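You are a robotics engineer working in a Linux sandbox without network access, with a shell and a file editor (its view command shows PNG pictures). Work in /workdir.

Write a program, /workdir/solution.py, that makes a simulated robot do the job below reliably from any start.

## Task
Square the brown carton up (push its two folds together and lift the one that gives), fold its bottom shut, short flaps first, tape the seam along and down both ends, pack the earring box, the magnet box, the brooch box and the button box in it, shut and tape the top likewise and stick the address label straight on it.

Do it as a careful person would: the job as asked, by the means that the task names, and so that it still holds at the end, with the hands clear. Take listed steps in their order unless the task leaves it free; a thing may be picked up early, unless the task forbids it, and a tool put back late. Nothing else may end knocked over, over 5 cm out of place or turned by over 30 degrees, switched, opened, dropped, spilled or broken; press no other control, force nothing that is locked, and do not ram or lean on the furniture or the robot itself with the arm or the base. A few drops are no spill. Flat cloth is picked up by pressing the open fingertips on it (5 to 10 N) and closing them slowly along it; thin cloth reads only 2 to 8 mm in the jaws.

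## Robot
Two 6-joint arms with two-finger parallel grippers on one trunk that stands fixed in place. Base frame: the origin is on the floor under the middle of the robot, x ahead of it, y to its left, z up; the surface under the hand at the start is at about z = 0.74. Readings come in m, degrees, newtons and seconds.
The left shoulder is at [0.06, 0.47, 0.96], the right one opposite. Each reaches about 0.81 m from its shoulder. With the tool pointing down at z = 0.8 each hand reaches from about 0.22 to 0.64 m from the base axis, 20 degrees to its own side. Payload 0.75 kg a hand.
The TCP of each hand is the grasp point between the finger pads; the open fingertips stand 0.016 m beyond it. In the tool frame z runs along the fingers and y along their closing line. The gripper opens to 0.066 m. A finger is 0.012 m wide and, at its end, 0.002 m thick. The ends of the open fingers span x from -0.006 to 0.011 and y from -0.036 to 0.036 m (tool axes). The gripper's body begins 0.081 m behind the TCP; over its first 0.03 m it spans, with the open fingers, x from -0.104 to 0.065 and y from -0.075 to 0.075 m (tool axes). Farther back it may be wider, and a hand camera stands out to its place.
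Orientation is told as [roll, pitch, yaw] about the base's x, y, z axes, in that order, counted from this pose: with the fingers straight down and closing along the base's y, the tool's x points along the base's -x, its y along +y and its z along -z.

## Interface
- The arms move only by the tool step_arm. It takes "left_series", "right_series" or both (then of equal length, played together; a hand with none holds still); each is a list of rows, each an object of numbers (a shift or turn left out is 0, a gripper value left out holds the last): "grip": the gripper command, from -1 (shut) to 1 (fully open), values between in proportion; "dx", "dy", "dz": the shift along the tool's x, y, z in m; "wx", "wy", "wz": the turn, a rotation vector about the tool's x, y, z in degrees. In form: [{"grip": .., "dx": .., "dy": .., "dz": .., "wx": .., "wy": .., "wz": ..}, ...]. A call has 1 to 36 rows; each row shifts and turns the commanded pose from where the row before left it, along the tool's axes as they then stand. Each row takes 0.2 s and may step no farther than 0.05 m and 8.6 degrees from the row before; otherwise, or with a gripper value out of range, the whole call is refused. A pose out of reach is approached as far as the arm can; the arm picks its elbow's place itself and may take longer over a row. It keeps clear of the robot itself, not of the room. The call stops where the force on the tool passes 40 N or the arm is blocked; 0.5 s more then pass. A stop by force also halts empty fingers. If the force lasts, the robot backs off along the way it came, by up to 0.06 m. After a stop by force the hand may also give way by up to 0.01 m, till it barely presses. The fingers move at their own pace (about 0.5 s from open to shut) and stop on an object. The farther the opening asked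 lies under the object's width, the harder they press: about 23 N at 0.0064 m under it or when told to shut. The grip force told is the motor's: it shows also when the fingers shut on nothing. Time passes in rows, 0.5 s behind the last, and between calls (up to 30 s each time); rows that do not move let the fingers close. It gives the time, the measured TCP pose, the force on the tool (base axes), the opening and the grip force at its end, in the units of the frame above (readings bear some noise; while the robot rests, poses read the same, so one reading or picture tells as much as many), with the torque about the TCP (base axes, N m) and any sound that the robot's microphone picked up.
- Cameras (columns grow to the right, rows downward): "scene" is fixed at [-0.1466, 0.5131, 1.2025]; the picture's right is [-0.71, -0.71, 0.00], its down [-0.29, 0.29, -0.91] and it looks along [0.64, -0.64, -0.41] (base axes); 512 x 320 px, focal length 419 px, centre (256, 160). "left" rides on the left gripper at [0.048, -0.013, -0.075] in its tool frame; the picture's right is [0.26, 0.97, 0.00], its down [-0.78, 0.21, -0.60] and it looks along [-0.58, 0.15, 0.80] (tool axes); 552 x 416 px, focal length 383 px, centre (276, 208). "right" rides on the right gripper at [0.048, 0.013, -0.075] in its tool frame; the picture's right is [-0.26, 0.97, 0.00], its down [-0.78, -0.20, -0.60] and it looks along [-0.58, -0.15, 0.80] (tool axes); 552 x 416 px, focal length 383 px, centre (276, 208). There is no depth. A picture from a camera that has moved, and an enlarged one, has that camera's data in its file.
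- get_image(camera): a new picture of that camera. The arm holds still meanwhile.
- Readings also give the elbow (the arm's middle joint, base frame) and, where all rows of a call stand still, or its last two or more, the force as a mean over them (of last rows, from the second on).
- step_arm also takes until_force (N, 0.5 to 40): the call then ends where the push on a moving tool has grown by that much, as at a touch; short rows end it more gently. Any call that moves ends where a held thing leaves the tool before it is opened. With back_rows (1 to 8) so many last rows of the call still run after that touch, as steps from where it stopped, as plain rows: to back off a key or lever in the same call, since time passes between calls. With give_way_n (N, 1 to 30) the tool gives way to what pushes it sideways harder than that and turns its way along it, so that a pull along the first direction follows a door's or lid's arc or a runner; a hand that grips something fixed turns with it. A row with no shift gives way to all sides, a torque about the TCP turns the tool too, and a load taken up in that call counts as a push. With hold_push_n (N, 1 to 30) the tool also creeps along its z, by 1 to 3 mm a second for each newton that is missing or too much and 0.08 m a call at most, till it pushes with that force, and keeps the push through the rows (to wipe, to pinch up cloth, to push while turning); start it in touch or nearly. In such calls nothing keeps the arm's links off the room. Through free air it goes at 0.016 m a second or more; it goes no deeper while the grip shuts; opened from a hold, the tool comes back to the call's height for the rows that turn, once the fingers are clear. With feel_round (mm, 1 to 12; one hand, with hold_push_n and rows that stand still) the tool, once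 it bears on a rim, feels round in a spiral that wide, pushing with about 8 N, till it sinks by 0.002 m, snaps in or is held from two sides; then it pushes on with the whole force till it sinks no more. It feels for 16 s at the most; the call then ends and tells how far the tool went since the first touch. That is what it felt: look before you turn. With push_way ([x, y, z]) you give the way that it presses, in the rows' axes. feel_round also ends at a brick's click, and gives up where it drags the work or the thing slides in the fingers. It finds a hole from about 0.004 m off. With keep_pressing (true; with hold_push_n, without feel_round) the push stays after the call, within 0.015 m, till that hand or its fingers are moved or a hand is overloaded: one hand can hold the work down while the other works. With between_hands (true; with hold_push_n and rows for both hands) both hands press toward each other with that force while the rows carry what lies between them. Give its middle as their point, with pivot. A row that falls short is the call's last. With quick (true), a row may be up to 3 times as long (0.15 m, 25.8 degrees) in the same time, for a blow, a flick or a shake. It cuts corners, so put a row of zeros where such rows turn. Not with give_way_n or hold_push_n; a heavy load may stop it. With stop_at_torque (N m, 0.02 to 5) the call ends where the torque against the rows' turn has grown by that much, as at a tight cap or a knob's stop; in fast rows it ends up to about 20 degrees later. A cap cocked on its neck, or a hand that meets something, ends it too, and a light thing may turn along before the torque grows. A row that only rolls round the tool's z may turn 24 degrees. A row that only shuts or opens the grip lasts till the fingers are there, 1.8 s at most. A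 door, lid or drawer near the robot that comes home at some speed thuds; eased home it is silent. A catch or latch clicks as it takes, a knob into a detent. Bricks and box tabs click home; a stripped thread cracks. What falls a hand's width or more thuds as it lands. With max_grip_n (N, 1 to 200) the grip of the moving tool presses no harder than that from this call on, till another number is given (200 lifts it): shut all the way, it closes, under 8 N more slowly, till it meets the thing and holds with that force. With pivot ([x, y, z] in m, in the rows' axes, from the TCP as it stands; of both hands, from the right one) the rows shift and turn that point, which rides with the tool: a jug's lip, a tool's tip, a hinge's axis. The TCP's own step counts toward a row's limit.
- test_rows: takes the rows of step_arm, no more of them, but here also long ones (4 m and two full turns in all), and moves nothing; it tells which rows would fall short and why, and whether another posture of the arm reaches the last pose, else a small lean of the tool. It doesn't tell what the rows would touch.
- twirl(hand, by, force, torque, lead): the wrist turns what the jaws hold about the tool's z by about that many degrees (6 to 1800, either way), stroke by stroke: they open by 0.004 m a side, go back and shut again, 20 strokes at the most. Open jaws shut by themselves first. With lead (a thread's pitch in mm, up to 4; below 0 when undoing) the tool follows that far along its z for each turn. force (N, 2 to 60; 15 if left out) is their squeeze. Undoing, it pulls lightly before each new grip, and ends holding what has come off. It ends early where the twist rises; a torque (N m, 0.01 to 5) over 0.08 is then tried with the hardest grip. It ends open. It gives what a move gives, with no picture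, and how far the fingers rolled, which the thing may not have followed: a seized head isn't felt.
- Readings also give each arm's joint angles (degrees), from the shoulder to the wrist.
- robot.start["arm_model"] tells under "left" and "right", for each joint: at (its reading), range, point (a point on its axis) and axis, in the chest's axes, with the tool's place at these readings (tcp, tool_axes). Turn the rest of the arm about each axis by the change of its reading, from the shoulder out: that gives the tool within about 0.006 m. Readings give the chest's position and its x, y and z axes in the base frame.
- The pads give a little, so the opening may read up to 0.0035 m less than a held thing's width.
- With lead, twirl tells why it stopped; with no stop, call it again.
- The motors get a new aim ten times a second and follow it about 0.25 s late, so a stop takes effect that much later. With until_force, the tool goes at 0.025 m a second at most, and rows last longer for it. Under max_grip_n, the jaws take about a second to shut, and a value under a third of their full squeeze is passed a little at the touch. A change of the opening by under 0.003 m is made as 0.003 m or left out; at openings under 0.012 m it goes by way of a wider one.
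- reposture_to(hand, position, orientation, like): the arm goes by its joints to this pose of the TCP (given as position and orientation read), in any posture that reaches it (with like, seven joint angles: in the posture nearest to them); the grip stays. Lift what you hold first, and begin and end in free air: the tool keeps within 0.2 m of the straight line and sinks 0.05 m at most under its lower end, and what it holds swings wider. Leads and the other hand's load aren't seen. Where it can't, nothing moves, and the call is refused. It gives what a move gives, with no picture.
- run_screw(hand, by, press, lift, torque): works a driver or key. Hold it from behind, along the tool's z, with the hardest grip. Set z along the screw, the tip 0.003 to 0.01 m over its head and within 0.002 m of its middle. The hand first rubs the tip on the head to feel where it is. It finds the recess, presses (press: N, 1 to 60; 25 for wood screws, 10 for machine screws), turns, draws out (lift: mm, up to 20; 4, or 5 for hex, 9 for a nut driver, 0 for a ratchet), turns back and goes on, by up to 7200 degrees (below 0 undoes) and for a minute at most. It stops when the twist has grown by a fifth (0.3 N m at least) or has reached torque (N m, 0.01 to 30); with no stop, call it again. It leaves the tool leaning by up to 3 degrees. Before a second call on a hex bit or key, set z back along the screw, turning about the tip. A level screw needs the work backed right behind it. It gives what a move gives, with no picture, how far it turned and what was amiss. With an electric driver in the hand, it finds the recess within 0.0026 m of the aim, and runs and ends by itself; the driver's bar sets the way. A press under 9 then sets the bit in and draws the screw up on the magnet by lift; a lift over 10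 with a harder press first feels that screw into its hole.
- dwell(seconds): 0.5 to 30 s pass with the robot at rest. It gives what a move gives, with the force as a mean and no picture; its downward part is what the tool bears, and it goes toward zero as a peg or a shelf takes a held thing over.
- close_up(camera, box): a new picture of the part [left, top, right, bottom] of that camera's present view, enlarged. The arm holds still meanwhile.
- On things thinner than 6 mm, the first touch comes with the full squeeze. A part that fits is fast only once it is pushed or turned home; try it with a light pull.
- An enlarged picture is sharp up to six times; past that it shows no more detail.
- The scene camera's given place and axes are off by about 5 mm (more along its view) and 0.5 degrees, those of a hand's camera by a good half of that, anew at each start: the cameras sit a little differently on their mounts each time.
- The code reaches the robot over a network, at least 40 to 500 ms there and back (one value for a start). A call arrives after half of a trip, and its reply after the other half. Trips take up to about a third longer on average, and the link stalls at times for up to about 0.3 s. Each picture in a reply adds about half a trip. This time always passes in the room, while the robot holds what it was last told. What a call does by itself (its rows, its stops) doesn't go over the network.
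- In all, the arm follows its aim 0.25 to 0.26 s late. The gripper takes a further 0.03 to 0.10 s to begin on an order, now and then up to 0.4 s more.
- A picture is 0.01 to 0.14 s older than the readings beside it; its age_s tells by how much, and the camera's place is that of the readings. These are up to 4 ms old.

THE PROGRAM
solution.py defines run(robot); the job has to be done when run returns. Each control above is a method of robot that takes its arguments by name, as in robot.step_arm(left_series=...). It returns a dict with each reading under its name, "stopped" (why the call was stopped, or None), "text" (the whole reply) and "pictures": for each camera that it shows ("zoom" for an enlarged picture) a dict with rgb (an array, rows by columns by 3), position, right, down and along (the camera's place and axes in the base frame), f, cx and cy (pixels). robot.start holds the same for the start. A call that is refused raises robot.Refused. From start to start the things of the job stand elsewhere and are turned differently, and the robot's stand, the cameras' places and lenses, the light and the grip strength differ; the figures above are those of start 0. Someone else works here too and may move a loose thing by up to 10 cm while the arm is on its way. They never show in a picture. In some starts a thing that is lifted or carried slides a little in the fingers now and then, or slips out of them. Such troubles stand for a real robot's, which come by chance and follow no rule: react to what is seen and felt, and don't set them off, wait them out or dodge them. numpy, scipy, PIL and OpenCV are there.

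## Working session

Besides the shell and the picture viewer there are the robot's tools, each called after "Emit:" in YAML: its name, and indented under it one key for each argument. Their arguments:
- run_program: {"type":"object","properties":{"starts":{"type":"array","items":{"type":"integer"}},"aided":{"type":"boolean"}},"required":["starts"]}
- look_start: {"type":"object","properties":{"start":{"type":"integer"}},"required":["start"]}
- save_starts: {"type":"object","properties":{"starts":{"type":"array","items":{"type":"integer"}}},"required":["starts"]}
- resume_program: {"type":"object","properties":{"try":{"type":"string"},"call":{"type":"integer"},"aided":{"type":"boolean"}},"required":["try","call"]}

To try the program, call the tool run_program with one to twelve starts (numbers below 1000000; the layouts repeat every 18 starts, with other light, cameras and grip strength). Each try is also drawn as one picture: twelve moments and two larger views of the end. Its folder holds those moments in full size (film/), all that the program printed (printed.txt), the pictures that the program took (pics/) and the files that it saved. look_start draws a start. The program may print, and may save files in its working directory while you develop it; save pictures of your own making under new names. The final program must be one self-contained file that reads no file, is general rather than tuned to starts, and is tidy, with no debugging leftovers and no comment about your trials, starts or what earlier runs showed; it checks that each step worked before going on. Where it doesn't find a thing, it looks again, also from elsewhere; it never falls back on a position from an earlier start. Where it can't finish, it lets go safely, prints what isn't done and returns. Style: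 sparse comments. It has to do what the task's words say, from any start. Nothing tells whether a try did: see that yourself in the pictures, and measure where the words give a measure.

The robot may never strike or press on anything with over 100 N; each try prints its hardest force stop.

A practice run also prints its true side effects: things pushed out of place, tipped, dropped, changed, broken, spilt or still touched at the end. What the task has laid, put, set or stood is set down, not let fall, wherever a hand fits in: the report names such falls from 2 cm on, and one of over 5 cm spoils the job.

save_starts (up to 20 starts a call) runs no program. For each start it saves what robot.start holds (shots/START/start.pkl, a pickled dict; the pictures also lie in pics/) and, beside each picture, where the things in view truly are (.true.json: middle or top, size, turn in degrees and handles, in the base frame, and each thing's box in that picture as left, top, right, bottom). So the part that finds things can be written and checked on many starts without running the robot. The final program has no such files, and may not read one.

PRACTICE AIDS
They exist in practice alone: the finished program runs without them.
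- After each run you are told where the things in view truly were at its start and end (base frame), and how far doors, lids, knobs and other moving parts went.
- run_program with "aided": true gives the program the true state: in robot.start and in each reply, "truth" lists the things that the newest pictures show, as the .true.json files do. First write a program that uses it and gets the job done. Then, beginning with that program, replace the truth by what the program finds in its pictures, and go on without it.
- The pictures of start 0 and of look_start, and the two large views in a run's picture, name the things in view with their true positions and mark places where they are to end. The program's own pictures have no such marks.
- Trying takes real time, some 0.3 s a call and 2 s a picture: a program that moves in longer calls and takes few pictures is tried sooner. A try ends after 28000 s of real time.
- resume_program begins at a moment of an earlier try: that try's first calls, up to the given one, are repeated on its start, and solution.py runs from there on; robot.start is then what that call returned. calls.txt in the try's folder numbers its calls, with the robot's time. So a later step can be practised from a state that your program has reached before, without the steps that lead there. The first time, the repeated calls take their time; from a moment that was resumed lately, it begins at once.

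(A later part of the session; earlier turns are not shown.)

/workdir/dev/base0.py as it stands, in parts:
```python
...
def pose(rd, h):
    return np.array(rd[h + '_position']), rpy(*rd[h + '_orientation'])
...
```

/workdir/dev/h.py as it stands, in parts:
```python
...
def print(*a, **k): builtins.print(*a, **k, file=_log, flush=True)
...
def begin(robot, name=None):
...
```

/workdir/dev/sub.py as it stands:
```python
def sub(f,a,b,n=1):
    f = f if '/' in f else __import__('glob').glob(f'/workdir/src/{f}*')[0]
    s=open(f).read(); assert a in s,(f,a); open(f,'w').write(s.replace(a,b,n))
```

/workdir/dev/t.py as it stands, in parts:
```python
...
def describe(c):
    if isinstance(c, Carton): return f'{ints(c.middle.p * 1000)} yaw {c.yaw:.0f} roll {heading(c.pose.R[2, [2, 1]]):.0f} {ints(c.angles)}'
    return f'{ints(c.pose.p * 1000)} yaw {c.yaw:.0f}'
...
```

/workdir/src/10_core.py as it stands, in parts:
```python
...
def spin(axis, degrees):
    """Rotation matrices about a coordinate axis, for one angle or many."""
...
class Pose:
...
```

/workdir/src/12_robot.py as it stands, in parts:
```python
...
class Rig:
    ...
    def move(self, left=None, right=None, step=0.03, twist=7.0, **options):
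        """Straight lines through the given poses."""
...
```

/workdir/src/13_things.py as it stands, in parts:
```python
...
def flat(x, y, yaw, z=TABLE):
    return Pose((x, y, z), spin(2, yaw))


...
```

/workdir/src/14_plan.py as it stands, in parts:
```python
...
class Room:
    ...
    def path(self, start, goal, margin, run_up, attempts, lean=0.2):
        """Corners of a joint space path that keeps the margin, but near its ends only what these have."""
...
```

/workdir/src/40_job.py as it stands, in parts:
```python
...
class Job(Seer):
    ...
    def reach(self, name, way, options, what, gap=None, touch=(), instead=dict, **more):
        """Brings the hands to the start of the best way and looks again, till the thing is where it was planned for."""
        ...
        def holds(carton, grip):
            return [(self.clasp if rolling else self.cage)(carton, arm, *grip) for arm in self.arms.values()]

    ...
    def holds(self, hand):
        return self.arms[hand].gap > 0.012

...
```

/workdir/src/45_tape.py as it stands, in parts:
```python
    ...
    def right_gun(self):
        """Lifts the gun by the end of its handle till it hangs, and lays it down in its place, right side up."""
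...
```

```bash
cd /workdir && cat > tmp/e3.py <<'EOF'
import sys; sys.path.insert(0,'/workdir/dev')
from sub import sub
sub('45', '''            arc = [Pose(head + place.R @ spin(1, a) @ X * (0.007 - length) + Z * (0.034 + 0.011 * on_edge) * (1 - a / 90),
                        place.R @ spin(1, -15 - a / 3.6) @ spin(2, turned) @ DOWN) for a in np.linspace(90, 0, 7)]
''', '''            arc = [Pose(head + place.R @ spin(1, 90 - 90 * share) @ X * (0.006 - 0.03 * share - length) + Z * (0.034 + 0.011 * on_edge) * share,
                        place.R @ spin(1, 25 * share - 40) @ spin(2, turned) @ DOWN) for share in np.linspace(0, 1, 7)]
''')
sub('45', '''        poses = way(*self.reach('gun', way, options, 'take the fallen gun', 0.055, ['table'], lambda: {'gun': None}, enough=0.5))['right']
''', '''        touch = ['table', 'leaflet'] if self.failures else ['table']
        poses = way(*self.reach('gun', way, options, 'take the fallen gun', 0.055, touch, lambda: {'gun': None}, enough=0.5))['right']
''')
sub('45', '''        for leg in (poses[2:6], poses[6:-1]):
            if self.holds('right'):
                self.things['gun'] = self.things['gun'].at(self.gun_home)
                with suppress(Trouble):
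                    self.move(right=leg, step=0.012, twist=4, rest=2)
''', '''        for pose in poses[2:-1]:
            if self.holds('right'):
                self.things['gun'] = self.things['gun'].at(flat(*pose.p[:2], 0) @ Pose(-0.5 * end)).on(TABLE)
                with suppress(Trouble):
                    self.move(right=pose, step=0.012, twist=4)
''')
EOF
python3 tmp/e3.py; DRY=1 python3 - <<'EOF' | cut -c1-250
import sys; sys.path.insert(0,'/workdir/dev')
from t import *
Job.find_gun = lambda g: None
for s in (45, 50):
    g = begin(None, f'trouble1_{s}'); g.failures = 1; print(describe(g.things['gun']), describe(g.things['leaflet']))
    try: g.right_gun()
    except Trouble as e: print(e)
EOF
```

```text
[597,-341,784] yaw 102 [597,-259,740] yaw 10
#61 take the fallen gun: [-90, -15, 0, 0, 0.1, 0.04, <m.Pose object at 0x7f6beca1e990>] {r: (16, 20)} 2s
#63 r n=35 end [  -7   44   68   27   64 -117] margin 19 at [  -2   31   57 -152  -76  -46] jump 7 q5min 2 <<<
[586,-347,800] yaw 129 [619,-267,740] yaw 1
#192 take the fallen gun: [-90, -28, 25, 0, 0.1, 0.04, <m.Pose object at 0x7f6beca58050>] {r: (20, 11)} 5s
```

```bash
cd /workdir; timeout 575 dev/all 2>&1 | cut -c1-200
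```

```text
0: == label 372 ok (53s)
1: == label 375 ok (56s)
2: == label 378 ok (46s)
3: == label 383 ok (76s)
4: == label 393 ok (38s)
5: == label 381 ok (45s)
6: == label 374 ok (23s)
7: == label 400 ok (82s)
8: == label 377 ok (44s)
9: == label 398 ok (80s)
10: == label 387 ok (59s)
11: == label 379 ok (51s)
12: == label 387 ok (69s)
13: == label 360 ok (42s)
14: == label 385 ok (58s)
15: == label 358 ok (41s)
16: == label 367 ok (31s)
17: == label 390 ok (60s)
```

```bash
cd /workdir && dev/go "" "whole(g, hours=2.9)" && cat solution.py && df -h . | tail -1 && du -sh runs ck 2>/dev/null
```

```text
import sys; sys.path.insert(0, '/workdir/dev')
from t import *
def run(robot):
    g = begin(robot, ''.replace('@', tag_of()))
    try:
        whole(g, hours=2.9)
    except Trouble as e:
        print('TROUBLE', e); mark(g, 'trouble_' + tag_of())
/dev/vda        252G   21G   61G  26% /
13G	runs
6.6G	ck
```

Emit:
run_program:
  starts: [56,57,58,59,60,61,62,63,64,65,66]
  aided: true

```text
start 56: the program ran to its end; ended at 2875 s after 1243 calls; force stops 0; side effects: none; picture: runs/089_start56/film.png
truly, at the start (base frame, m): brown carton middle [0.43, -0.161, 0.742], turned -90.0 degrees; earring box middle [0.305, 0.08, 0.753], turned -69.0 degrees; brown carton inside top [0.388, -0.161, 0.818], turned -90.0 degrees; magnet box middle [0.344, 0.245, 0.755], turned -152.0 degrees; brooch box middle [0.425, 0.039, 0.752], turned -92.0 degrees; button box middle [0.462, 0.209, 0.754], turned 41.0 degrees; address label middle [0.57, 0.094, 0.815], turned -90.0 degrees; brown carton front bottom flap middle [0.344, -0.161, 0.742], turned to 0.0 degrees (shut 90.0, open 0.0); brown carton left bottom flap middle [0.348, -0.131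, 0.748], turned to 0.0 degrees (shut 90.0, open 0.0); brown carton back bottom flap middle [0.344, -0.311, 0.751], turned to 0.0 degrees (shut 90.0, open 0.0); brown carton left wall middle [0.43, -0.131, 0.748], turned to 2.0 degrees (shut 90.0, open 0.0); brown carton back wall middle [0.43, -0.311, 0.751], turned to 178.0 degrees (shut 90.0, open 0.0); brown carton left top flap middle [0.512, -0.131, 0.748], turned to 0.0 degrees (shut 90.0, open 0.0); brown carton front top flap middle [0.516, -0.161, 0.742], turned to 0.0 degrees (shut 90.0, open 0.0); brown carton back top flap middle [0.516, -0.311, 0.751], turned to 0.0 degrees (shut 90.0, open 0.0); label feeder middle [0.596, 0.094, 0.777], turned -90.0 degrees
truly, at the end (base frame, m): brown carton middle [0.375, -0.029, 0.742], turned -61.0 degrees; earring box middle [0.283, 0.324, 0.753], turned 1.0 degrees; brown carton inside top [0.338, -0.049, 0.818], turned -61.0 degrees; magnet box middle [0.344, 0.245, 0.755], turned -152.0 degrees; brooch box middle [0.499, 0.317, 0.752], turned -59.0 degrees; button box middle [0.401, 0.323, 0.754], turned -88.0 degrees; address label middle [0.57, 0.094, 0.815], turned -90.0 degrees; corner log middle [0.394, 0.46, 0.779], turned -90.0 degrees; toadstool stem middle [0.394, 0.416, 0.768], turned -90.0 degrees; brown carton back bottom flap middle [0.371, -0.202, 0.751], turned to 0.1 degrees (shut 90.0, open 0.0); toadstool cap middle [0.51, 0.375, 0.749], turned 90.0 degrees; brown carton back wall middle [0.447, -0.161, 0.751], turned to 178.0 degrees (shut 90.0, open 0.0); red tape gun middle [0.464, -0.592, 0.769], turned 10.0 degrees; brown carton front bottom flap middle [0.299, -0.071, 0.742], turned to 0.2 degrees (shut 90.0, open 0.0); brown carton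 left bottom flap middle [0.288, -0.042, 0.748], turned to 0.1 degrees (shut 90.0, open 0.0); brown carton back top flap middle [0.523, -0.119, 0.751], turned to 0.3 degrees (shut 90.0, open 0.0)
truly, parts that move: brown carton front bottom flap turns from 90 (shut) to 0 (open) degrees: 0 at the start, 0 to 0.4 on the way, 0.2 at the end; brown carton left bottom flap turns from 90 (shut) to 0 (open) degrees: 0 at the start, 0 to 0.5 on the way, 0.1 at the end; brown carton back bottom flap turns from 90 (shut) to 0 (open) degrees: 0 at the start, 0 to 0.1 on the way, 0.1 at the end; brown carton left wall turns from 90 (shut) to 0 (open) degrees: 2 at the start, 2 to 2 on the way, 2 at the end; brown carton back wall turns from 90 (shut) to 0 (open) degrees: 178 at the start, 178 to 178 on the way, 178 at the end; brown carton left top flap turns from 90 (shut) to 0 (open) degrees: 0 at the start, 0 to 0.4 on the way, 0.3 at the end; brown carton front top flap turns from 90 (shut) to 0 (open) degrees: 0 at the start, -0.1 to 0.1 on the way, 0 at the end; brown carton back top flap turns from 90 (shut) to 0 (open) degrees: 0 at the start, 0 to 0.3 on the way, 0.3 at the end

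start 57: the program ran to its end; ended at 1764 s after 824 calls; force stops 0; side effects: none; picture: runs/089_start57/film.png
truly, at the start (base frame, m): brown carton middle [0.477, -0.15, 0.742], turned -105.0 degrees; earring box middle [0.54, 0.028, 0.753], turned 124.0 degrees; brown carton inside top [0.436, -0.139, 0.818], turned -105.0 degrees; magnet box middle [0.351, 0.196, 0.755], turned 19.0 degrees; brooch box middle [0.382, 0.037, 0.752], turned 137.0 degrees; button box middle [0.485, 0.216, 0.754], turned 89.0 degrees; address label middle [0.607, 0.178, 0.815], turned -100.0 degrees; brown carton left bottom flap middle [0.405, -0.099, 0.748], turned to 0.0 degrees (shut 90.0, open 0.0); brown carton front bottom flap middle [0.394, -0.127, 0.742], turned to 0.0 degrees (shut 90.0, open 0.0); brown carton left wall middle [0.485, -0.121, 0.748], turned to 2.0 degrees (shut 90.0, open 0.0); brown carton back bottom flap middle [0.354, -0.272, 0.751], turned to 0.0 degrees (shut 90.0, open 0.0); brown carton back wall middle [0.438, -0.295, 0.751], turned to 178.0 degrees (shut 90.0, open 0.0); brown carton left top flap middle [0.564, -0.142, 0.748], turned to 0.0 degrees (shut 90.0, open 0.0); brown carton front top flap middle [0.56, -0.172, 0.742], turned to 0.0 degrees (shut 90.0, open 0.0); brown carton back top flap middle [0.521, -0.317, 0.751], turned to 0.0 degrees (shut 90.0, open 0.0); label feeder middle [0.633, 0.174, 0.777], turned -100.0 degrees
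truly, at the end (base frame, m): brown carton middle [0.466, -0.08, 0.79], turned -45.0 degrees; address label middle [0.386, -0.155, 0.84], turned -136.0 degrees; brown carton back top flap middle [0.384, -0.161, 0.838], turned to 90.3 degrees (shut 90.0, open 0.0); brown carton back wall middle [0.357, -0.188, 0.79], turned to 90.3 degrees (shut 90.0, open 0.0); brown carton right top flap middle [0.46, -0.183, 0.834], turned to 90.0 degrees (shut 90.0, open 0.0); brown carton right wall middle [0.486, -0.21, 0.79], turned to 89.7 degrees (shut 90.0, open 0.0); brown carton left top flap middle [0.363, -0.085, 0.834], turned to 90.0 degrees (shut 90.0, open 0.0); brown carton front top flap middle [0.439, -0.107, 0.838], turned to 90.3 degrees (shut 90.0, open 0.0); brown carton left wall middle [0.336, -0.058, 0.79], turned to 89.7 degrees (shut 90.0, open 0.0); red tape gun middle [0.516, -0.558, 0.769], turned 12.0 degrees
truly, parts that move: brown carton left bottom flap turns from 90 (shut) to 0 (open) degrees: 0 at the start, 0 to 146.2 on the way, 89.7 at the end; brown carton front bottom flap turns from 90 (shut) to 0 (open) degrees: 0 at the start, -0.1 to 90.3 on the way, 90 at the end; brown carton left wall turns from 90 (shut) to 0 (open) degrees: 2 at the start, 2 to 135 on the way, 89.7 at the end; brown carton back bottom flap turns from 90 (shut) to 0 (open) degrees: 0 at the start, 0 to 90.3 on the way, 90 at the end; brown carton back wall turns from 90 (shut) to 0 (open) degrees: 178 at the start, 45 to 178 on the way, 90.3 at the end; brown carton left top flap turns from 90 (shut) to 0 (open) degrees: 0 at the start, 0 to 146.1 on the way, 90 at the end; brown carton front top flap turns from 90 (shut) to 0 (open) degrees: 0 at the start, -68.6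 to 90.5 on the way, 90.3 at the end; brown carton back top flap turns from 90 (shut) to 0 (open) degrees: 0 at the start, -73.1 to 90.5 on the way, 90.3 at the end

start 58: the program ran to its end; ended at 2414 s after 1232 calls; force stops 0; side effects: none; picture: runs/089_start58/film.png
truly, at the start (base frame, m): earring box middle [0.385, -0.035, 0.753], turned 159.0 degrees; brown carton inside top [0.44, -0.21, 0.818], turned -113.0 degrees; magnet box middle [0.426, 0.149, 0.755], turned -79.0 degrees; brooch box middle [0.515, -0.047, 0.752], turned 108.0 degrees; button box middle [0.394, 0.244, 0.754], turned 3.0 degrees; address label middle [0.572, 0.095, 0.815], turned -85.0 degrees; brown carton front bottom flap middle [0.4, -0.193, 0.742], turned to 0.0 degrees (shut 90.0, open 0.0); brown carton left bottom flap middle [0.415, -0.166, 0.748], turned to 0.0 degrees (shut 90.0, open 0.0); brown carton left wall middle [0.491, -0.198, 0.748], turned to 2.0 degrees (shut 90.0, open 0.0); brown carton back bottom flap middle [0.342, -0.331, 0.751], turned to 0.0 degrees (shut 90.0, open 0.0); brown carton back wall middle [0.421, -0.364, 0.751], turned to 178.0 degrees (shut 90.0, open 0.0); brown carton right bottom flap middle [0.334, -0.36, 0.744], turned to -0.0 degrees (shut 90.0, open 0.0); brown carton right wall middle [0.41, -0.392, 0.744], turned to 2.0 degrees (shut 90.0, open 0.0); brown carton left top flap middle [0.567, -0.23, 0.748], turned to 0.0 degrees (shut 90.0, open 0.0); brown carton front top flap middle [0.559, -0.259, 0.742], turned to 0.0 degrees (shut 90.0, open 0.0); brown carton back top flap middle [0.501, -0.398, 0.751], turned to 0.0 degrees (shut 90.0, open 0.0)
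truly, at the end (base frame, m): brown carton middle [0.468, -0.091, 0.79], turned -43.0 degrees; address label middle [0.572, 0.11, 0.815], turned -71.0 degrees; toadstool stem middle [0.346, 0.416, 0.768], turned -90.0 degrees; corner log middle [0.346, 0.46, 0.779], turned -90.0 degrees; toadstool stem middle [0.394, 0.416, 0.768], turned -90.0 degrees; brown carton back top flap middle [0.39, -0.177, 0.838], turned to 90.2 degrees (shut 90.0, open 0.0); corner log middle [0.394, 0.46, 0.779], turned -90.0 degrees; brown carton back wall middle [0.365, -0.205, 0.79], turned to 90.3 degrees (shut 90.0, open 0.0); corner log middle [0.394, 0.504, 0.779], turned -90.0 degrees; brown carton right top flap middle [0.467, -0.195, 0.834], turned to 90.0 degrees (shut 90.0, open 0.0); brown carton right wall middle [0.495, -0.22, 0.79], turned to 89.7 degrees (shut 90.0, open 0.0); brown carton front top flap middle [0.442, -0.119, 0.838], turned to 90.3 degrees (shut 90.0, open 0.0); toadstool cap middle [0.51, 0.375, 0.749], turned 90.0 degrees; brown carton back bottom flap middle [0.39, -0.177, 0.742], turned to 90.0 degrees (shut 90.0, open 0.0); toadstool cap middle [0.51, 0.445, 0.749], turned 90.0 degrees; brown carton left wall middle [0.338, -0.076, 0.79], turned to 89.7 degrees (shut 90.0, open 0.0)
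truly, parts that move: brown carton front bottom flap turns from 90 (shut) to 0 (open) degrees: 0 at the start, -0.2 to 90.6 on the way, 90 at the end; brown carton left bottom flap turns from 90 (shut) to 0 (open) degrees: 0 at the start, 0 to 145 on the way, 89.7 at the end; brown carton left wall turns from 90 (shut) to 0 (open) degrees: 2 at the start, 2 to 135 on the way, 89.7 at the end; brown carton back bottom flap turns from 90 (shut) to 0 (open) degrees: 0 at the start, 0 to 90.7 on the way, 90 at the end; brown carton back wall turns from 90 (shut) to 0 (open) degrees: 178 at the start, 45 to 178 on the way, 90.3 at the end; brown carton right bottom flap turns from 90 (shut) to 0 (open) degrees: -0 at the start, -0 to 147.4 on the way, 89.7 at the end; brown carton right wall turns from 90 (shut) to 0 (open) degrees: 2 at the start, 2 to 135 on the way, 89.7 at the end; brown carton left top flap turns from 90 (shut) to 0 (open) degrees: 0 at the start, 0 to 147.9 on the way, 90 at the end

start 59: the program ran to its end; ended at 1510 s after 782 calls; force stops 0; side effects: none; picture: runs/089_start59/film.png
truly, at the start (base frame, m): brown carton middle [0.456, -0.104, 0.742], turned -86.0 degrees; earring box middle [0.369, 0.283, 0.753], turned -91.0 degrees; brown carton inside top [0.414, -0.107, 0.818], turned -86.0 degrees; magnet box middle [0.487, 0.08, 0.755], turned 148.0 degrees; brooch box middle [0.381, 0.07, 0.752], turned 163.0 degrees; button box middle [0.46, 0.252, 0.754], turned -63.0 degrees; address label middle [0.665, 0.211, 0.815], turned -82.0 degrees; brown carton back bottom flap middle [0.38, -0.259, 0.751], turned to 0.0 degrees (shut 90.0, open 0.0); brown carton front bottom flap middle [0.37, -0.109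, 0.742], turned to 0.0 degrees (shut 90.0, open 0.0); brown carton left bottom flap middle [0.372, -0.079, 0.748], turned to 0.0 degrees (shut 90.0, open 0.0); brown carton back wall middle [0.466, -0.254, 0.751], turned to 178.0 degrees (shut 90.0, open 0.0); brown carton right bottom flap middle [0.386, -0.289, 0.744], turned to -0.0 degrees (shut 90.0, open 0.0); brown carton left wall middle [0.455, -0.074, 0.748], turned to 2.0 degrees (shut 90.0, open 0.0); brown carton right wall middle [0.468, -0.284, 0.744], turned to 2.0 degrees (shut 90.0, open 0.0); brown carton back top flap middle [0.552, -0.248, 0.751], turned to 0.0 degrees (shut 90.0, open 0.0); brown carton front top flap middle [0.543, -0.098, 0.742], turned to 0.0 degrees (shut 90.0, open 0.0)
truly, at the end (base frame, m): brown carton middle [0.465, -0.083, 0.79], turned -43.0 degrees; address label middle [0.39, -0.164, 0.84], turned -133.0 degrees; brown carton back top flap middle [0.386, -0.167, 0.838], turned to 90.3 degrees (shut 90.0, open 0.0); brown carton back wall middle [0.36, -0.195, 0.79], turned to 90.0 degrees (shut 90.0, open 0.0); brown carton right top flap middle [0.463, -0.186, 0.834], turned to 90.0 degrees (shut 90.0, open 0.0); toadstool stem middle [0.396, 0.516, 0.768], turned -90.0 degrees; corner log middle [0.396, 0.56, 0.779], turned -90.0 degrees; toadstool stem middle [0.444, 0.516, 0.768], turned -90.0 degrees; brown carton left top flap middle [0.363, -0.092, 0.834], turned to 90.0 degrees (shut 90.0, open 0.0); brown carton right wall middle [0.491, -0.212, 0.79], turned to 90.0 degrees (shut 90.0, open 0.0); brown carton front top flap middle [0.439, -0.11, 0.838], turned to 90.2 degrees (shut 90.0, open 0.0); corner log middle [0.444, 0.56, 0.779], turned -90.0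 degrees; corner log middle [0.396, 0.604, 0.779], turned -90.0 degrees; corner log middle [0.444, 0.604, 0.779], turned -90.0 degrees; brown carton left wall middle [0.335, -0.065, 0.79], turned to 90.0 degrees (shut 90.0, open 0.0); toadstool cap middle [0.56, 0.475, 0.749], turned 90.0 degrees
truly, parts that move: brown carton back bottom flap turns from 90 (shut) to 0 (open) degrees: 0 at the start, 0 to 90.3 on the way, 90 at the end; brown carton front bottom flap turns from 90 (shut) to 0 (open) degrees: 0 at the start, 0 to 90.3 on the way, 90.1 at the end; brown carton left bottom flap turns from 90 (shut) to 0 (open) degrees: 0 at the start, 0 to 151 on the way, 89.8 at the end; brown carton back wall turns from 90 (shut) to 0 (open) degrees: 178 at the start, 45 to 178 on the way, 90 at the end; brown carton right bottom flap turns from 90 (shut) to 0 (open) degrees: -0 at the start, -0 to 152.3 on the way, 89.8 at the end; brown carton left wall turns from 90 (shut) to 0 (open) degrees: 2 at the start, 2 to 135 on the way, 90 at the end; brown carton right wall turns from 90 (shut) to 0 (open) degrees: 2 at the start, 2 to 135 on the way, 90 at the end; brown carton back top flap turns from 90 (shut) to 0 (open) degrees: 0 at the start, -71.7 to 90.3 on the way, 90.3 at the end

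start 60: the program ran to its end; ended at 1460 s after 783 calls; force stops 0; side effects: none; picture: runs/089_start60/film.png
truly, at the start (base frame, m): brown carton middle [0.387, -0.141, 0.742], turned -61.0 degrees; earring box middle [0.307, 0.031, 0.753], turned 9.0 degrees; brown carton inside top [0.35, -0.161, 0.818], turned -61.0 degrees; magnet box middle [0.317, 0.155, 0.755], turned 155.0 degrees; brooch box middle [0.486, 0.232, 0.752], turned 33.0 degrees; button box middle [0.331, 0.262, 0.754], turned 162.0 degrees; address label middle [0.585, 0.18, 0.815], turned -97.0 degrees; brown carton left wall middle [0.373, -0.115, 0.748], turned to 2.0 degrees (shut 90.0, open 0.0); brown carton left bottom flap middle [0.3, -0.155, 0.748], turned to 0.0 degrees (shut 90.0, open 0.0); brown carton front bottom flap middle [0.312, -0.183, 0.742], turned to 0.0 degrees (shut 90.0, open 0.0); brown carton back wall middle [0.459, -0.272, 0.751], turned to 178.0 degrees (shut 90.0, open 0.0); brown carton back bottom flap middle [0.384, -0.314, 0.751], turned to 0.0 degrees (shut 90.0, open 0.0); brown carton left top flap middle [0.445, -0.075, 0.748], turned to 0.0 degrees (shut 90.0, open 0.0); brown carton front top flap middle [0.463, -0.1, 0.742], turned to 0.0 degrees (shut 90.0, open 0.0); brown carton right wall middle [0.474, -0.299, 0.744], turned to 2.0 degrees (shut 90.0, open 0.0); brown carton right bottom flap middle [0.402, -0.339, 0.744], turned to -0.0 degrees (shut 90.0, open 0.0)
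truly, at the end (base frame, m): brown carton middle [0.462, -0.083, 0.79], turned -43.0 degrees; address label middle [0.387, -0.165, 0.84], turned -132.0 degrees; toadstool stem middle [0.346, 0.466, 0.768], turned -90.0 degrees; brown carton back top flap middle [0.384, -0.168, 0.838], turned to 90.3 degrees (shut 90.0, open 0.0); corner log middle [0.346, 0.51, 0.779], turned -90.0 degrees; toadstool stem middle [0.394, 0.466, 0.768], turned -90.0 degrees; brown carton back wall middle [0.358, -0.196, 0.79], turned to 90.3 degrees (shut 90.0, open 0.0); corner log middle [0.394, 0.51, 0.779], turned -90.0 degrees; brown carton right top flap middle [0.461, -0.186, 0.834], turned to 90.0 degrees (shut 90.0, open 0.0); corner log middle [0.346, 0.554, 0.779], turned -90.0 degrees; corner log middle [0.394, 0.554, 0.779], turned -90.0 degrees; brown carton left top flap middle [0.36, -0.093, 0.834], turned to 90.0 degrees (shut 90.0, open 0.0); brown carton right wall middle [0.489, -0.212, 0.79], turned to 89.7 degrees (shut 90.0, open 0.0); brown carton front top flap middle [0.436, -0.111, 0.838], turned to 90.2 degrees (shut 90.0, open 0.0); toadstool cap middle [0.51, 0.425, 0.749], turned 90.0 degrees; brown carton back bottom flap middle [0.384, -0.168, 0.742], turned to 90.0 degrees (shut 90.0, open 0.0)
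truly, parts that move: brown carton left wall turns from 90 (shut) to 0 (open) degrees: 2 at the start, 2 to 135 on the way, 89.7 at the end; brown carton left bottom flap turns from 90 (shut) to 0 (open) degrees: 0 at the start, 0 to 145.8 on the way, 89.7 at the end; brown carton front bottom flap turns from 90 (shut) to 0 (open) degrees: 0 at the start, -0.1 to 90.3 on the way, 90 at the end; brown carton back wall turns from 90 (shut) to 0 (open) degrees: 178 at the start, 45 to 178 on the way, 90.3 at the end; brown carton back bottom flap turns from 90 (shut) to 0 (open) degrees: 0 at the start, 0 to 90.4 on the way, 90 at the end; brown carton left top flap turns from 90 (shut) to 0 (open) degrees: 0 at the start, 0 to 144.3 on the way, 90 at the end; brown carton front top flap turns from 90 (shut) to 0 (open) degrees: 0 at the start, -70.9 to 90.4 on the way, 90.2 at the end; brown carton right wall turns from 90 (shut) to 0 (open) degrees: 2 at the start, 2 to 135 on the way, 89.7 at the end

start 61: the program ran to its end; ended at 1630 s after 903 calls; force stops 0; side effects: none; picture: runs/089_start61/film.png
truly, at the start (base frame, m): brown carton middle [0.424, -0.137, 0.742], turned -92.0 degrees; earring box middle [0.3, 0.025, 0.753], turned -105.0 degrees; brown carton inside top [0.382, -0.136, 0.818], turned -92.0 degrees; magnet box middle [0.302, 0.204, 0.755], turned 148.0 degrees; brooch box middle [0.407, 0.068, 0.752], turned -104.0 degrees; button box middle [0.398, 0.2, 0.754], turned 75.0 degrees; address label middle [0.581, 0.086, 0.815], turned -86.0 degrees; brown carton left bottom flap middle [0.343, -0.104, 0.748], turned to 0.0 degrees (shut 90.0, open 0.0); brown carton front bottom flap middle [0.338,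 -0.134, 0.742], turned to 0.0 degrees (shut 90.0, open 0.0); brown carton left wall middle [0.425, -0.107, 0.748], turned to 2.0 degrees (shut 90.0, open 0.0); brown carton back bottom flap middle [0.332, -0.284, 0.751], turned to 0.0 degrees (shut 90.0, open 0.0); brown carton back wall middle [0.419, -0.287, 0.751], turned to 178.0 degrees (shut 90.0, open 0.0); brown carton left top flap middle [0.507, -0.11, 0.748], turned to 0.0 degrees (shut 90.0, open 0.0); brown carton front top flap middle [0.51, -0.14, 0.742], turned to 0.0 degrees (shut 90.0, open 0.0); brown carton back top flap middle [0.505, -0.29, 0.751], turned to 0.0 degrees (shut 90.0, open 0.0); label feeder middle [0.607, 0.087, 0.777], turned -86.0 degrees
truly, at the end (base frame, m): brown carton middle [0.467, -0.078, 0.79], turned -44.0 degrees; brooch box middle [0.443, -0.108, 0.781], turned -43.0 degrees; address label middle [0.392, -0.159, 0.84], turned -134.0 degrees; brown carton back top flap middle [0.389, -0.164, 0.838], turned to 90.3 degrees (shut 90.0, open 0.0); brown carton back wall middle [0.363, -0.191, 0.79], turned to 91.2 degrees (shut 90.0, open 0.0); brown carton right top flap middle [0.464, -0.183, 0.834], turned to 90.0 degrees (shut 90.0, open 0.0); red tape gun middle [0.432, -0.511, 0.769], turned 17.0 degrees; brown carton right wall middle [0.492, -0.209, 0.79], turned to 88.8 degrees (shut 90.0, open 0.0); brown carton left top flap middle [0.365, -0.087, 0.834], turned to 90.0 degrees (shut 90.0, open 0.0); brown carton front top flap middle [0.44, -0.106, 0.838], turned to 90.2 degrees (shut 90.0, open 0.0); brown carton left wall middle [0.337, -0.061, 0.79], turned to 88.8 degrees (shut 90.0, open 0.0); carton leaflet middle [0.672, -0.213, 0.873], turned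 -90.0 degrees
truly, parts that move: brown carton left bottom flap turns from 90 (shut) to 0 (open) degrees: 0 at the start, 0 to 150.5 on the way, 89.7 at the end; brown carton front bottom flap turns from 90 (shut) to 0 (open) degrees: 0 at the start, -0.1 to 90.3 on the way, 90 at the end; brown carton left wall turns from 90 (shut) to 0 (open) degrees: 2 at the start, 2 to 135 on the way, 88.8 at the end; brown carton back bottom flap turns from 90 (shut) to 0 (open) degrees: 0 at the start, 0 to 90.4 on the way, 90 at the end; brown carton back wall turns from 90 (shut) to 0 (open) degrees: 178 at the start, 45 to 178 on the way, 91.2 at the end; brown carton left top flap turns from 90 (shut) to 0 (open) degrees: 0 at the start, 0 to 145.4 on the way, 90 at the end; brown carton front top flap turns from 90 (shut) to 0 (open) degrees: 0 at the start, -72.4 to 90.4 on the way, 90.2 at the end; brown carton back top flap turns from 90 (shut) to 0 (open) degrees: 0 at the start, -73.5 to 90.3 on the way, 90.3 at the end

start 62: the program ran to its end; ended at 1483 s after 802 calls; force stops 0; side effects: none; picture: runs/089_start62/film.png
truly, at the start (base frame, m): brown carton middle [0.451, -0.196, 0.742], turned -100.0 degrees; earring box middle [0.292, 0.025, 0.753], turned 2.0 degrees; brown carton inside top [0.41, -0.189, 0.818], turned -100.0 degrees; magnet box middle [0.402, 0.117, 0.755], turned 74.0 degrees; brooch box middle [0.369, 0.248, 0.752], turned -7.0 degrees; button box middle [0.452, 0.225, 0.754], turned -76.0 degrees; address label middle [0.57, 0.094, 0.815], turned -90.0 degrees; brown carton left bottom flap middle [0.375, -0.152, 0.748], turned to 0.0 degrees (shut 90.0, open 0.0); brown carton front bottom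 flap middle [0.366, -0.181, 0.742], turned to 0.0 degrees (shut 90.0, open 0.0); brown carton left wall middle [0.456, -0.166, 0.748], turned to 2.0 degrees (shut 90.0, open 0.0); brown carton left top flap middle [0.537, -0.18, 0.748], turned to 0.0 degrees (shut 90.0, open 0.0); brown carton back bottom flap middle [0.34, -0.329, 0.751], turned to 0.0 degrees (shut 90.0, open 0.0); brown carton front top flap middle [0.536, -0.21, 0.742], turned to 0.0 degrees (shut 90.0, open 0.0); brown carton back wall middle [0.425, -0.343, 0.751], turned to 178.0 degrees (shut 90.0, open 0.0); brown carton right bottom flap middle [0.339, -0.359, 0.744], turned to -0.0 degrees (shut 90.0, open 0.0); brown carton right wall middle [0.42, -0.373, 0.744], turned to 2.0 degrees (shut 90.0, open 0.0)
truly, at the end (base frame, m): brown carton middle [0.454, -0.076, 0.79], turned -43.0 degrees; address label middle [0.38, -0.156, 0.84], turned -134.0 degrees; toadstool stem middle [0.346, 0.416, 0.768], turned -90.0 degrees; corner log middle [0.346, 0.46, 0.779], turned -90.0 degrees; brown carton back top flap middle [0.376, -0.162, 0.838], turned to 90.3 degrees (shut 90.0, open 0.0); toadstool stem middle [0.394, 0.416, 0.768], turned -90.0 degrees; corner log middle [0.394, 0.46, 0.779], turned -90.0 degrees; corner log middle [0.346, 0.504, 0.779], turned -90.0 degrees; brown carton back wall middle [0.35, -0.19, 0.79], turned to 91.1 degrees (shut 90.0, open 0.0); brown carton right top flap middle [0.451, -0.181, 0.834], turned to 90.0 degrees (shut 90.0, open 0.0); brown carton right wall middle [0.48, -0.207, 0.79], turned to 88.9 degrees (shut 90.0, open 0.0); brown carton left top flap middle [0.352, -0.086, 0.834], turned to 90.0 degrees (shut 90.0, open 0.0); brown carton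 front top flap middle [0.428, -0.104, 0.838], turned to 90.2 degrees (shut 90.0, open 0.0); toadstool cap middle [0.51, 0.375, 0.749], turned 90.0 degrees; toadstool cap middle [0.51, 0.445, 0.749], turned 90.0 degrees; brown carton left wall middle [0.324, -0.06, 0.79], turned to 88.9 degrees (shut 90.0, open 0.0)
truly, parts that move: brown carton left bottom flap turns from 90 (shut) to 0 (open) degrees: 0 at the start, 0 to 143.9 on the way, 89.7 at the end; brown carton front bottom flap turns from 90 (shut) to 0 (open) degrees: 0 at the start, -1.5 to 90.3 on the way, 90.1 at the end; brown carton left wall turns from 90 (shut) to 0 (open) degrees: 2 at the start, 2 to 135 on the way, 88.9 at the end; brown carton left top flap turns from 90 (shut) to 0 (open) degrees: 0 at the start, 0 to 145 on the way, 90 at the end; brown carton back bottom flap turns from 90 (shut) to 0 (open) degrees: 0 at the start, -1.4 to 90.4 on the way, 90 at the end; brown carton front top flap turns from 90 (shut) to 0 (open) degrees: 0 at the start, -71 to 90.4 on the way, 90.2 at the end; brown carton back wall turns from 90 (shut) to 0 (open) degrees: 178 at the start, 45 to 178 on the way, 91.1 at the end; brown carton right bottom flap turns from 90 (shut) to 0 (open) degrees: -0 at the start, -0 to 147.6 on the way, 89.7 at the end

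start 63: the program ran to its end; ended at 1555 s after 823 calls; force stops 0; side effects: none; picture: runs/089_start63/film.png
truly, at the start (base frame, m): brown carton middle [0.357, -0.239, 0.742], turned -67.0 degrees; earring box middle [0.388, -0.003, 0.753], turned 129.0 degrees; brown carton inside top [0.318, -0.255, 0.818], turned -67.0 degrees; magnet box middle [0.467, 0.093, 0.755], turned 174.0 degrees; brooch box middle [0.432, 0.183, 0.752], turned -158.0 degrees; button box middle [0.331, 0.109, 0.754], turned 22.0 degrees; address label middle [0.587, 0.109, 0.815], turned -109.0 degrees; brown carton left wall middle [0.346, -0.211, 0.748], turned to 2.0 degrees (shut 90.0, open 0.0); brown carton left top flap middle [0.422, -0.179, 0.748], turned to 0.0 degrees (shut 90.0, open 0.0); brown carton front top flap middle [0.437, -0.205, 0.742], turned to 0.0 degrees (shut 90.0, open 0.0); brown carton left bottom flap middle [0.27, -0.243, 0.748], turned to 0.0 degrees (shut 90.0, open 0.0); brown carton front bottom flap middle [0.278, -0.272, 0.742], turned to 0.0 degrees (shut 90.0, open 0.0); brown carton back wall middle [0.415, -0.377, 0.751], turned to 178.0 degrees (shut 90.0, open 0.0); brown carton back top flap middle [0.495, -0.344, 0.751], turned to 0.0 degrees (shut 90.0, open 0.0); brown carton back bottom flap middle [0.335, -0.41, 0.751], turned to 0.0 degrees (shut 90.0, open 0.0); carton leaflet middle [0.688, -0.253, 0.873], turned -80.0 degrees
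truly, at the end (base frame, m): brown carton middle [0.455, -0.077, 0.79], turned -43.0 degrees; address label middle [0.381, -0.159, 0.84], turned -133.0 degrees; brown carton back top flap middle [0.379, -0.164, 0.838], turned to 90.3 degrees (shut 90.0, open 0.0); brown carton back wall middle [0.353, -0.192, 0.79], turned to 91.4 degrees (shut 90.0, open 0.0); brown carton right top flap middle [0.454, -0.182, 0.834], turned to 90.0 degrees (shut 90.0, open 0.0); brown carton right wall middle [0.482, -0.208, 0.79], turned to 88.6 degrees (shut 90.0, open 0.0); brown carton left top flap middle [0.354, -0.087, 0.834], turned to 90.0 degrees (shut 90.0, open 0.0); brown carton front top flap middle [0.429, -0.105, 0.838], turned to 90.2 degrees (shut 90.0, open 0.0); brown carton left wall middle [0.326, -0.062, 0.79], turned to 88.6 degrees (shut 90.0, open 0.0); red tape gun middle [0.452, -0.578, 0.769], turned 5.0 degrees
truly, parts that move: brown carton left wall turns from 90 (shut) to 0 (open) degrees: 2 at the start, 2 to 135 on the way, 88.6 at the end; brown carton left top flap turns from 90 (shut) to 0 (open) degrees: 0 at the start, 0 to 145.8 on the way, 90 at the end; brown carton front top flap turns from 90 (shut) to 0 (open) degrees: 0 at the start, -70.8 to 90.4 on the way, 90.2 at the end; brown carton left bottom flap turns from 90 (shut) to 0 (open) degrees: 0 at the start, 0 to 149.8 on the way, 89.7 at the end; brown carton front bottom flap turns from 90 (shut) to 0 (open) degrees: 0 at the start, -0.1 to 90.3 on the way, 90 at the end; brown carton back wall turns from 90 (shut) to 0 (open) degrees: 178 at the start, 45 to 178 on the way, 91.4 at the end; brown carton back top flap turns from 90 (shut) to 0 (open) degrees: 0 at the start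, -74.1 to 90.3 on the way, 90.3 at the end; brown carton back bottom flap turns from 90 (shut) to 0 (open) degrees: 0 at the start, 0 to 90.4 on the way, 90 at the end

start 64: the program ran to its end; ended at 1870 s after 832 calls; force stops 0; side effects: none; picture: runs/089_start64/film.png
truly, at the start (base frame, m): brown carton middle [0.399, -0.156, 0.742], turned -89.0 degrees; earring box middle [0.544, 0.218, 0.753], turned -89.0 degrees; brown carton inside top [0.357, -0.157, 0.818], turned -89.0 degrees; magnet box middle [0.528, 0.126, 0.755], turned -165.0 degrees; brooch box middle [0.593, -0.025, 0.752], turned 81.0 degrees; button box middle [0.39, 0.041, 0.754], turned -48.0 degrees; address label middle [0.642, 0.103, 0.815], turned -71.0 degrees; brown carton left bottom flap middle [0.316, -0.128, 0.748], turned to 0.0 degrees (shut 90.0, open 0.0); brown carton front bottom flap middle [0.313, -0.158, 0.742], turned to 0.0 degrees (shut 90.0, open 0.0); brown carton left wall middle [0.398, -0.126, 0.748], turned to 2.0 degrees (shut 90.0, open 0.0); brown carton back bottom flap middle [0.316, -0.308, 0.751], turned to 0.0 degrees (shut 90.0, open 0.0); brown carton left top flap middle [0.481, -0.124, 0.748], turned to 0.0 degrees (shut 90.0, open 0.0); brown carton back wall middle [0.402, -0.306, 0.751], turned to 178.0 degrees (shut 90.0, open 0.0); brown carton front top flap middle [0.485, -0.154, 0.742], turned to 0.0 degrees (shut 90.0, open 0.0); brown carton right bottom flap middle [0.321, -0.338, 0.744], turned to -0.0 degrees (shut 90.0, open 0.0); brown carton right wall middle [0.403, -0.336, 0.744], turned to 2.0 degrees (shut 90.0, open 0.0)
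truly, at the end (base frame, m): brown carton middle [0.466, -0.083, 0.79], turned -44.0 degrees; address label middle [0.39, -0.163, 0.84], turned -135.0 degrees; toadstool stem middle [0.396, 0.416, 0.768], turned -90.0 degrees; corner log middle [0.396, 0.46, 0.779], turned -90.0 degrees; brown carton back top flap middle [0.389, -0.169, 0.838], turned to 90.3 degrees (shut 90.0, open 0.0); brown carton back wall middle [0.362, -0.196, 0.79], turned to 91.6 degrees (shut 90.0, open 0.0); toadstool stem middle [0.444, 0.416, 0.768], turned -90.0 degrees; corner log middle [0.444, 0.46, 0.779], turned -90.0 degrees; brown carton right top flap middle [0.463, -0.188, 0.834], turned to 90.0 degrees (shut 90.0, open 0.0); corner log middle [0.444, 0.504, 0.779], turned -90.0 degrees; brown carton right wall middle [0.491, -0.214, 0.79], turned to 88.4 degrees (shut 90.0, open 0.0); brown carton left top flap middle [0.366, -0.091, 0.834], turned to 90.0 degrees (shut 90.0, open 0.0); brown carton front top flap middle [0.44, -0.111, 0.838], turned to 90.2 degrees (shut 90.0, open 0.0); red tape gun middle [0.497, -0.531, 0.769], turned 3.0 degrees; toadstool cap middle [0.56, 0.375, 0.749], turned 90.0 degrees; brown carton left wall middle [0.338, -0.065, 0.79], turned to 88.4 degrees (shut 90.0, open 0.0)
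truly, parts that move: brown carton left bottom flap turns from 90 (shut) to 0 (open) degrees: 0 at the start, 0 to 151.8 on the way, 89.7 at the end; brown carton front bottom flap turns from 90 (shut) to 0 (open) degrees: 0 at the start, 0 to 90.3 on the way, 90 at the end; brown carton left wall turns from 90 (shut) to 0 (open) degrees: 2 at the start, 2 to 135 on the way, 88.4 at the end; brown carton back bottom flap turns from 90 (shut) to 0 (open) degrees: 0 at the start, 0 to 90.3 on the way, 90 at the end; brown carton left top flap turns from 90 (shut) to 0 (open) degrees: 0 at the start, 0 to 145.5 on the way, 90 at the end; brown carton back wall turns from 90 (shut) to 0 (open) degrees: 178 at the start, 45 to 178 on the way, 91.6 at the end; brown carton front top flap turns from 90 (shut) to 0 (open) degrees: 0 at the start, -69 to 90.4 on the way, 90.2 at the end; brown carton right bottom flap turns from 90 (shut) to 0 (open) degrees: -0 at the start, -0 to 152 on the way, 89.7 at the end

start 65: the program ran to its end; ended at 1802 s after 824 calls; force stops 0; side effects: none; picture: runs/089_start65/film.png
truly, at the start (base frame, m): brown carton middle [0.409, -0.05, 0.742], turned -80.0 degrees; earring box middle [0.338, 0.158, 0.753], turned -170.0 degrees; brown carton inside top [0.368, -0.058, 0.818], turned -80.0 degrees; magnet box middle [0.457, 0.178, 0.755], turned 155.0 degrees; brooch box middle [0.365, 0.278, 0.752], turned -105.0 degrees; button box middle [0.512, 0.394, 0.754], turned -104.0 degrees; address label middle [0.595, 0.212, 0.815], turned -69.0 degrees; brown carton left bottom flap middle [0.322, -0.036, 0.748], turned to 0.0 degrees (shut 90.0, open 0.0); brown carton front bottom flap middle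 [0.324, -0.066, 0.742], turned to 0.0 degrees (shut 90.0, open 0.0); brown carton left wall middle [0.404, -0.021, 0.748], turned to 2.0 degrees (shut 90.0, open 0.0); brown carton back bottom flap middle [0.351, -0.213, 0.751], turned to 0.0 degrees (shut 90.0, open 0.0); brown carton back wall middle [0.436, -0.198, 0.751], turned to 178.0 degrees (shut 90.0, open 0.0); brown carton right bottom flap middle [0.361, -0.242, 0.744], turned to -0.0 degrees (shut 90.0, open 0.0); brown carton left top flap middle [0.485, -0.006, 0.748], turned to 0.0 degrees (shut 90.0, open 0.0); brown carton right wall middle [0.442, -0.228, 0.744], turned to 2.0 degrees (shut 90.0, open 0.0); brown carton front top flap middle [0.494, -0.035, 0.742], turned to 0.0 degrees (shut 90.0, open 0.0)
truly, at the end (base frame, m): brown carton middle [0.469, -0.074, 0.79], turned -44.0 degrees; address label middle [0.393, -0.154, 0.84], turned -134.0 degrees; brown carton back top flap middle [0.393, -0.161, 0.838], turned to 90.3 degrees (shut 90.0, open 0.0); brown carton back wall middle [0.367, -0.188, 0.79], turned to 91.7 degrees (shut 90.0, open 0.0); brown carton right top flap middle [0.467, -0.179, 0.834], turned to 90.4 degrees (shut 90.0, open 0.0); red tape gun middle [0.494, -0.413, 0.769], turned -10.0 degrees; toadstool stem middle [0.346, 0.566, 0.768], turned -90.0 degrees; brown carton right wall middle [0.495, -0.205, 0.79], turned to 88.3 degrees (shut 90.0, open 0.0); brown carton left top flap middle [0.369, -0.083, 0.832], turned to 93.0 degrees (shut 90.0, open 0.0); toadstool stem middle [0.394, 0.566, 0.768], turned -90.0 degrees; brown carton front top flap middle [0.443, -0.102, 0.838], turned to 90.3 degrees (shut 90.0, open 0.0); corner log middle [0.346, 0.61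, 0.779], turned -90.0 degrees; corner log middle [0.394, 0.61, 0.779], turned -90.0 degrees; brown carton left wall middle [0.34, -0.058, 0.79], turned to 88.3 degrees (shut 90.0, open 0.0); toadstool cap middle [0.51, 0.525, 0.749], turned 90.0 degrees; toadstool cap middle [0.51, 0.595, 0.749], turned 90.0 degrees
truly, parts that move: brown carton left bottom flap turns from 90 (shut) to 0 (open) degrees: 0 at the start, -1.2 to 148.2 on the way, 89.7 at the end; brown carton front bottom flap turns from 90 (shut) to 0 (open) degrees: 0 at the start, 0 to 90.4 on the way, 90 at the end; brown carton left wall turns from 90 (shut) to 0 (open) degrees: 2 at the start, 2 to 135 on the way, 88.3 at the end; brown carton back bottom flap turns from 90 (shut) to 0 (open) degrees: 0 at the start, 0 to 90.4 on the way, 90 at the end; brown carton back wall turns from 90 (shut) to 0 (open) degrees: 178 at the start, 45 to 178 on the way, 91.7 at the end; brown carton right bottom flap turns from 90 (shut) to 0 (open) degrees: -0 at the start, -0 to 145.4 on the way, 89.7 at the end; brown carton left top flap turns from 90 (shut) to 0 (open) degrees: 0 at the start, -1.2 to 154.7 on the way, 93 at the end; brown carton right wall turns from 90 (shut) to 0 (open) degrees: 2 at the start, 2 to 135 on the way, 88.3 at the end

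start 66: the program ran to its end; ended at 1750 s after 793 calls; force stops 0; side effects: none; picture: runs/089_start66/film.png
truly, at the start (base frame, m): brown carton middle [0.374, -0.123, 0.742], turned -82.0 degrees; earring box middle [0.315, 0.07, 0.753], turned -178.0 degrees; brown carton inside top [0.332, -0.129, 0.818], turned -82.0 degrees; magnet box middle [0.425, 0.1, 0.755], turned -18.0 degrees; brooch box middle [0.524, 0.058, 0.752], turned -79.0 degrees; button box middle [0.386, 0.203, 0.754], turned -86.0 degrees; address label middle [0.552, 0.201, 0.815], turned -105.0 degrees; brown carton back wall middle [0.394, -0.272, 0.751], turned to 178.0 degrees (shut 90.0, open 0.0); brown carton back bottom flap middle [0.308, -0.283, 0.751], turned to 0.0 degrees (shut 90.0, open 0.0); brown carton left wall middle [0.37, -0.094, 0.748], turned to 2.0 degrees (shut 90.0, open 0.0); brown carton right wall middle [0.398, -0.302, 0.744], turned to 2.0 degrees (shut 90.0, open 0.0); brown carton front bottom flap middle [0.289, -0.135, 0.742], turned to 0.0 degrees (shut 90.0, open 0.0); brown carton left bottom flap middle [0.289, -0.104, 0.748], turned to 0.0 degrees (shut 90.0, open 0.0); brown carton back top flap middle [0.48, -0.261, 0.751], turned to 0.0 degrees (shut 90.0, open 0.0); brown carton right bottom flap middle [0.316, -0.313, 0.744], turned to -0.0 degrees (shut 90.0, open 0.0); label feeder middle [0.577, 0.194, 0.777], turned -105.0 degrees
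truly, at the end (base frame, m): brown carton middle [0.456, -0.081, 0.79], turned -43.0 degrees; address label middle [0.383, -0.162, 0.84], turned -133.0 degrees; toadstool stem middle [0.346, 0.466, 0.768], turned -90.0 degrees; brown carton back top flap middle [0.381, -0.168, 0.838], turned to 90.3 degrees (shut 90.0, open 0.0); corner log middle [0.346, 0.51, 0.779], turned -90.0 degrees; brown carton back wall middle [0.354, -0.196, 0.79], turned to 91.8 degrees (shut 90.0, open 0.0); toadstool stem middle [0.394, 0.466, 0.768], turned -90.0 degrees; corner log middle [0.394, 0.51, 0.779], turned -90.0 degrees; brown carton right top flap middle [0.455, -0.186, 0.834], turned to 90.0 degrees (shut 90.0, open 0.0); corner log middle [0.346, 0.554, 0.779], turned -90.0 degrees; corner log middle [0.394, 0.554, 0.779], turned -90.0 degrees; brown carton right wall middle [0.483, -0.212, 0.79], turned to 88.2 degrees (shut 90.0, open 0.0); brown carton left top flap middle [0.356, -0.091, 0.834], turned to 90.0 degrees (shut 90.0, open 0.0); brown carton front top flap middle [0.43, -0.109, 0.838], turned to 90.2 degrees (shut 90.0, open 0.0); toadstool cap middle [0.51, 0.425, 0.749], turned 90.0 degrees; toadstool cap middle [0.51, 0.495, 0.749], turned 90.0 degrees
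truly, parts that move: brown carton back wall turns from 90 (shut) to 0 (open) degrees: 178 at the start, 45 to 178 on the way, 91.8 at the end; brown carton back bottom flap turns from 90 (shut) to 0 (open) degrees: 0 at the start, 0 to 90.3 on the way, 90 at the end; brown carton left wall turns from 90 (shut) to 0 (open) degrees: 2 at the start, 2 to 135 on the way, 88.2 at the end; brown carton right wall turns from 90 (shut) to 0 (open) degrees: 2 at the start, 2 to 135 on the way, 88.2 at the end; brown carton front bottom flap turns from 90 (shut) to 0 (open) degrees: 0 at the start, -0.2 to 90.3 on the way, 90 at the end; brown carton left bottom flap turns from 90 (shut) to 0 (open) degrees: 0 at the start, 0 to 151.1 on the way, 89.7 at the end; brown carton back top flap turns from 90 (shut) to 0 (open) degrees: 0 at the start, -72.5 to 90.3 on the way, 90.3 at the end; brown carton right bottom flap turns from 90 (shut) to 0 (open) degrees: -0 at the start, -0 to 148.6 on the way, 89.7 at the end
```

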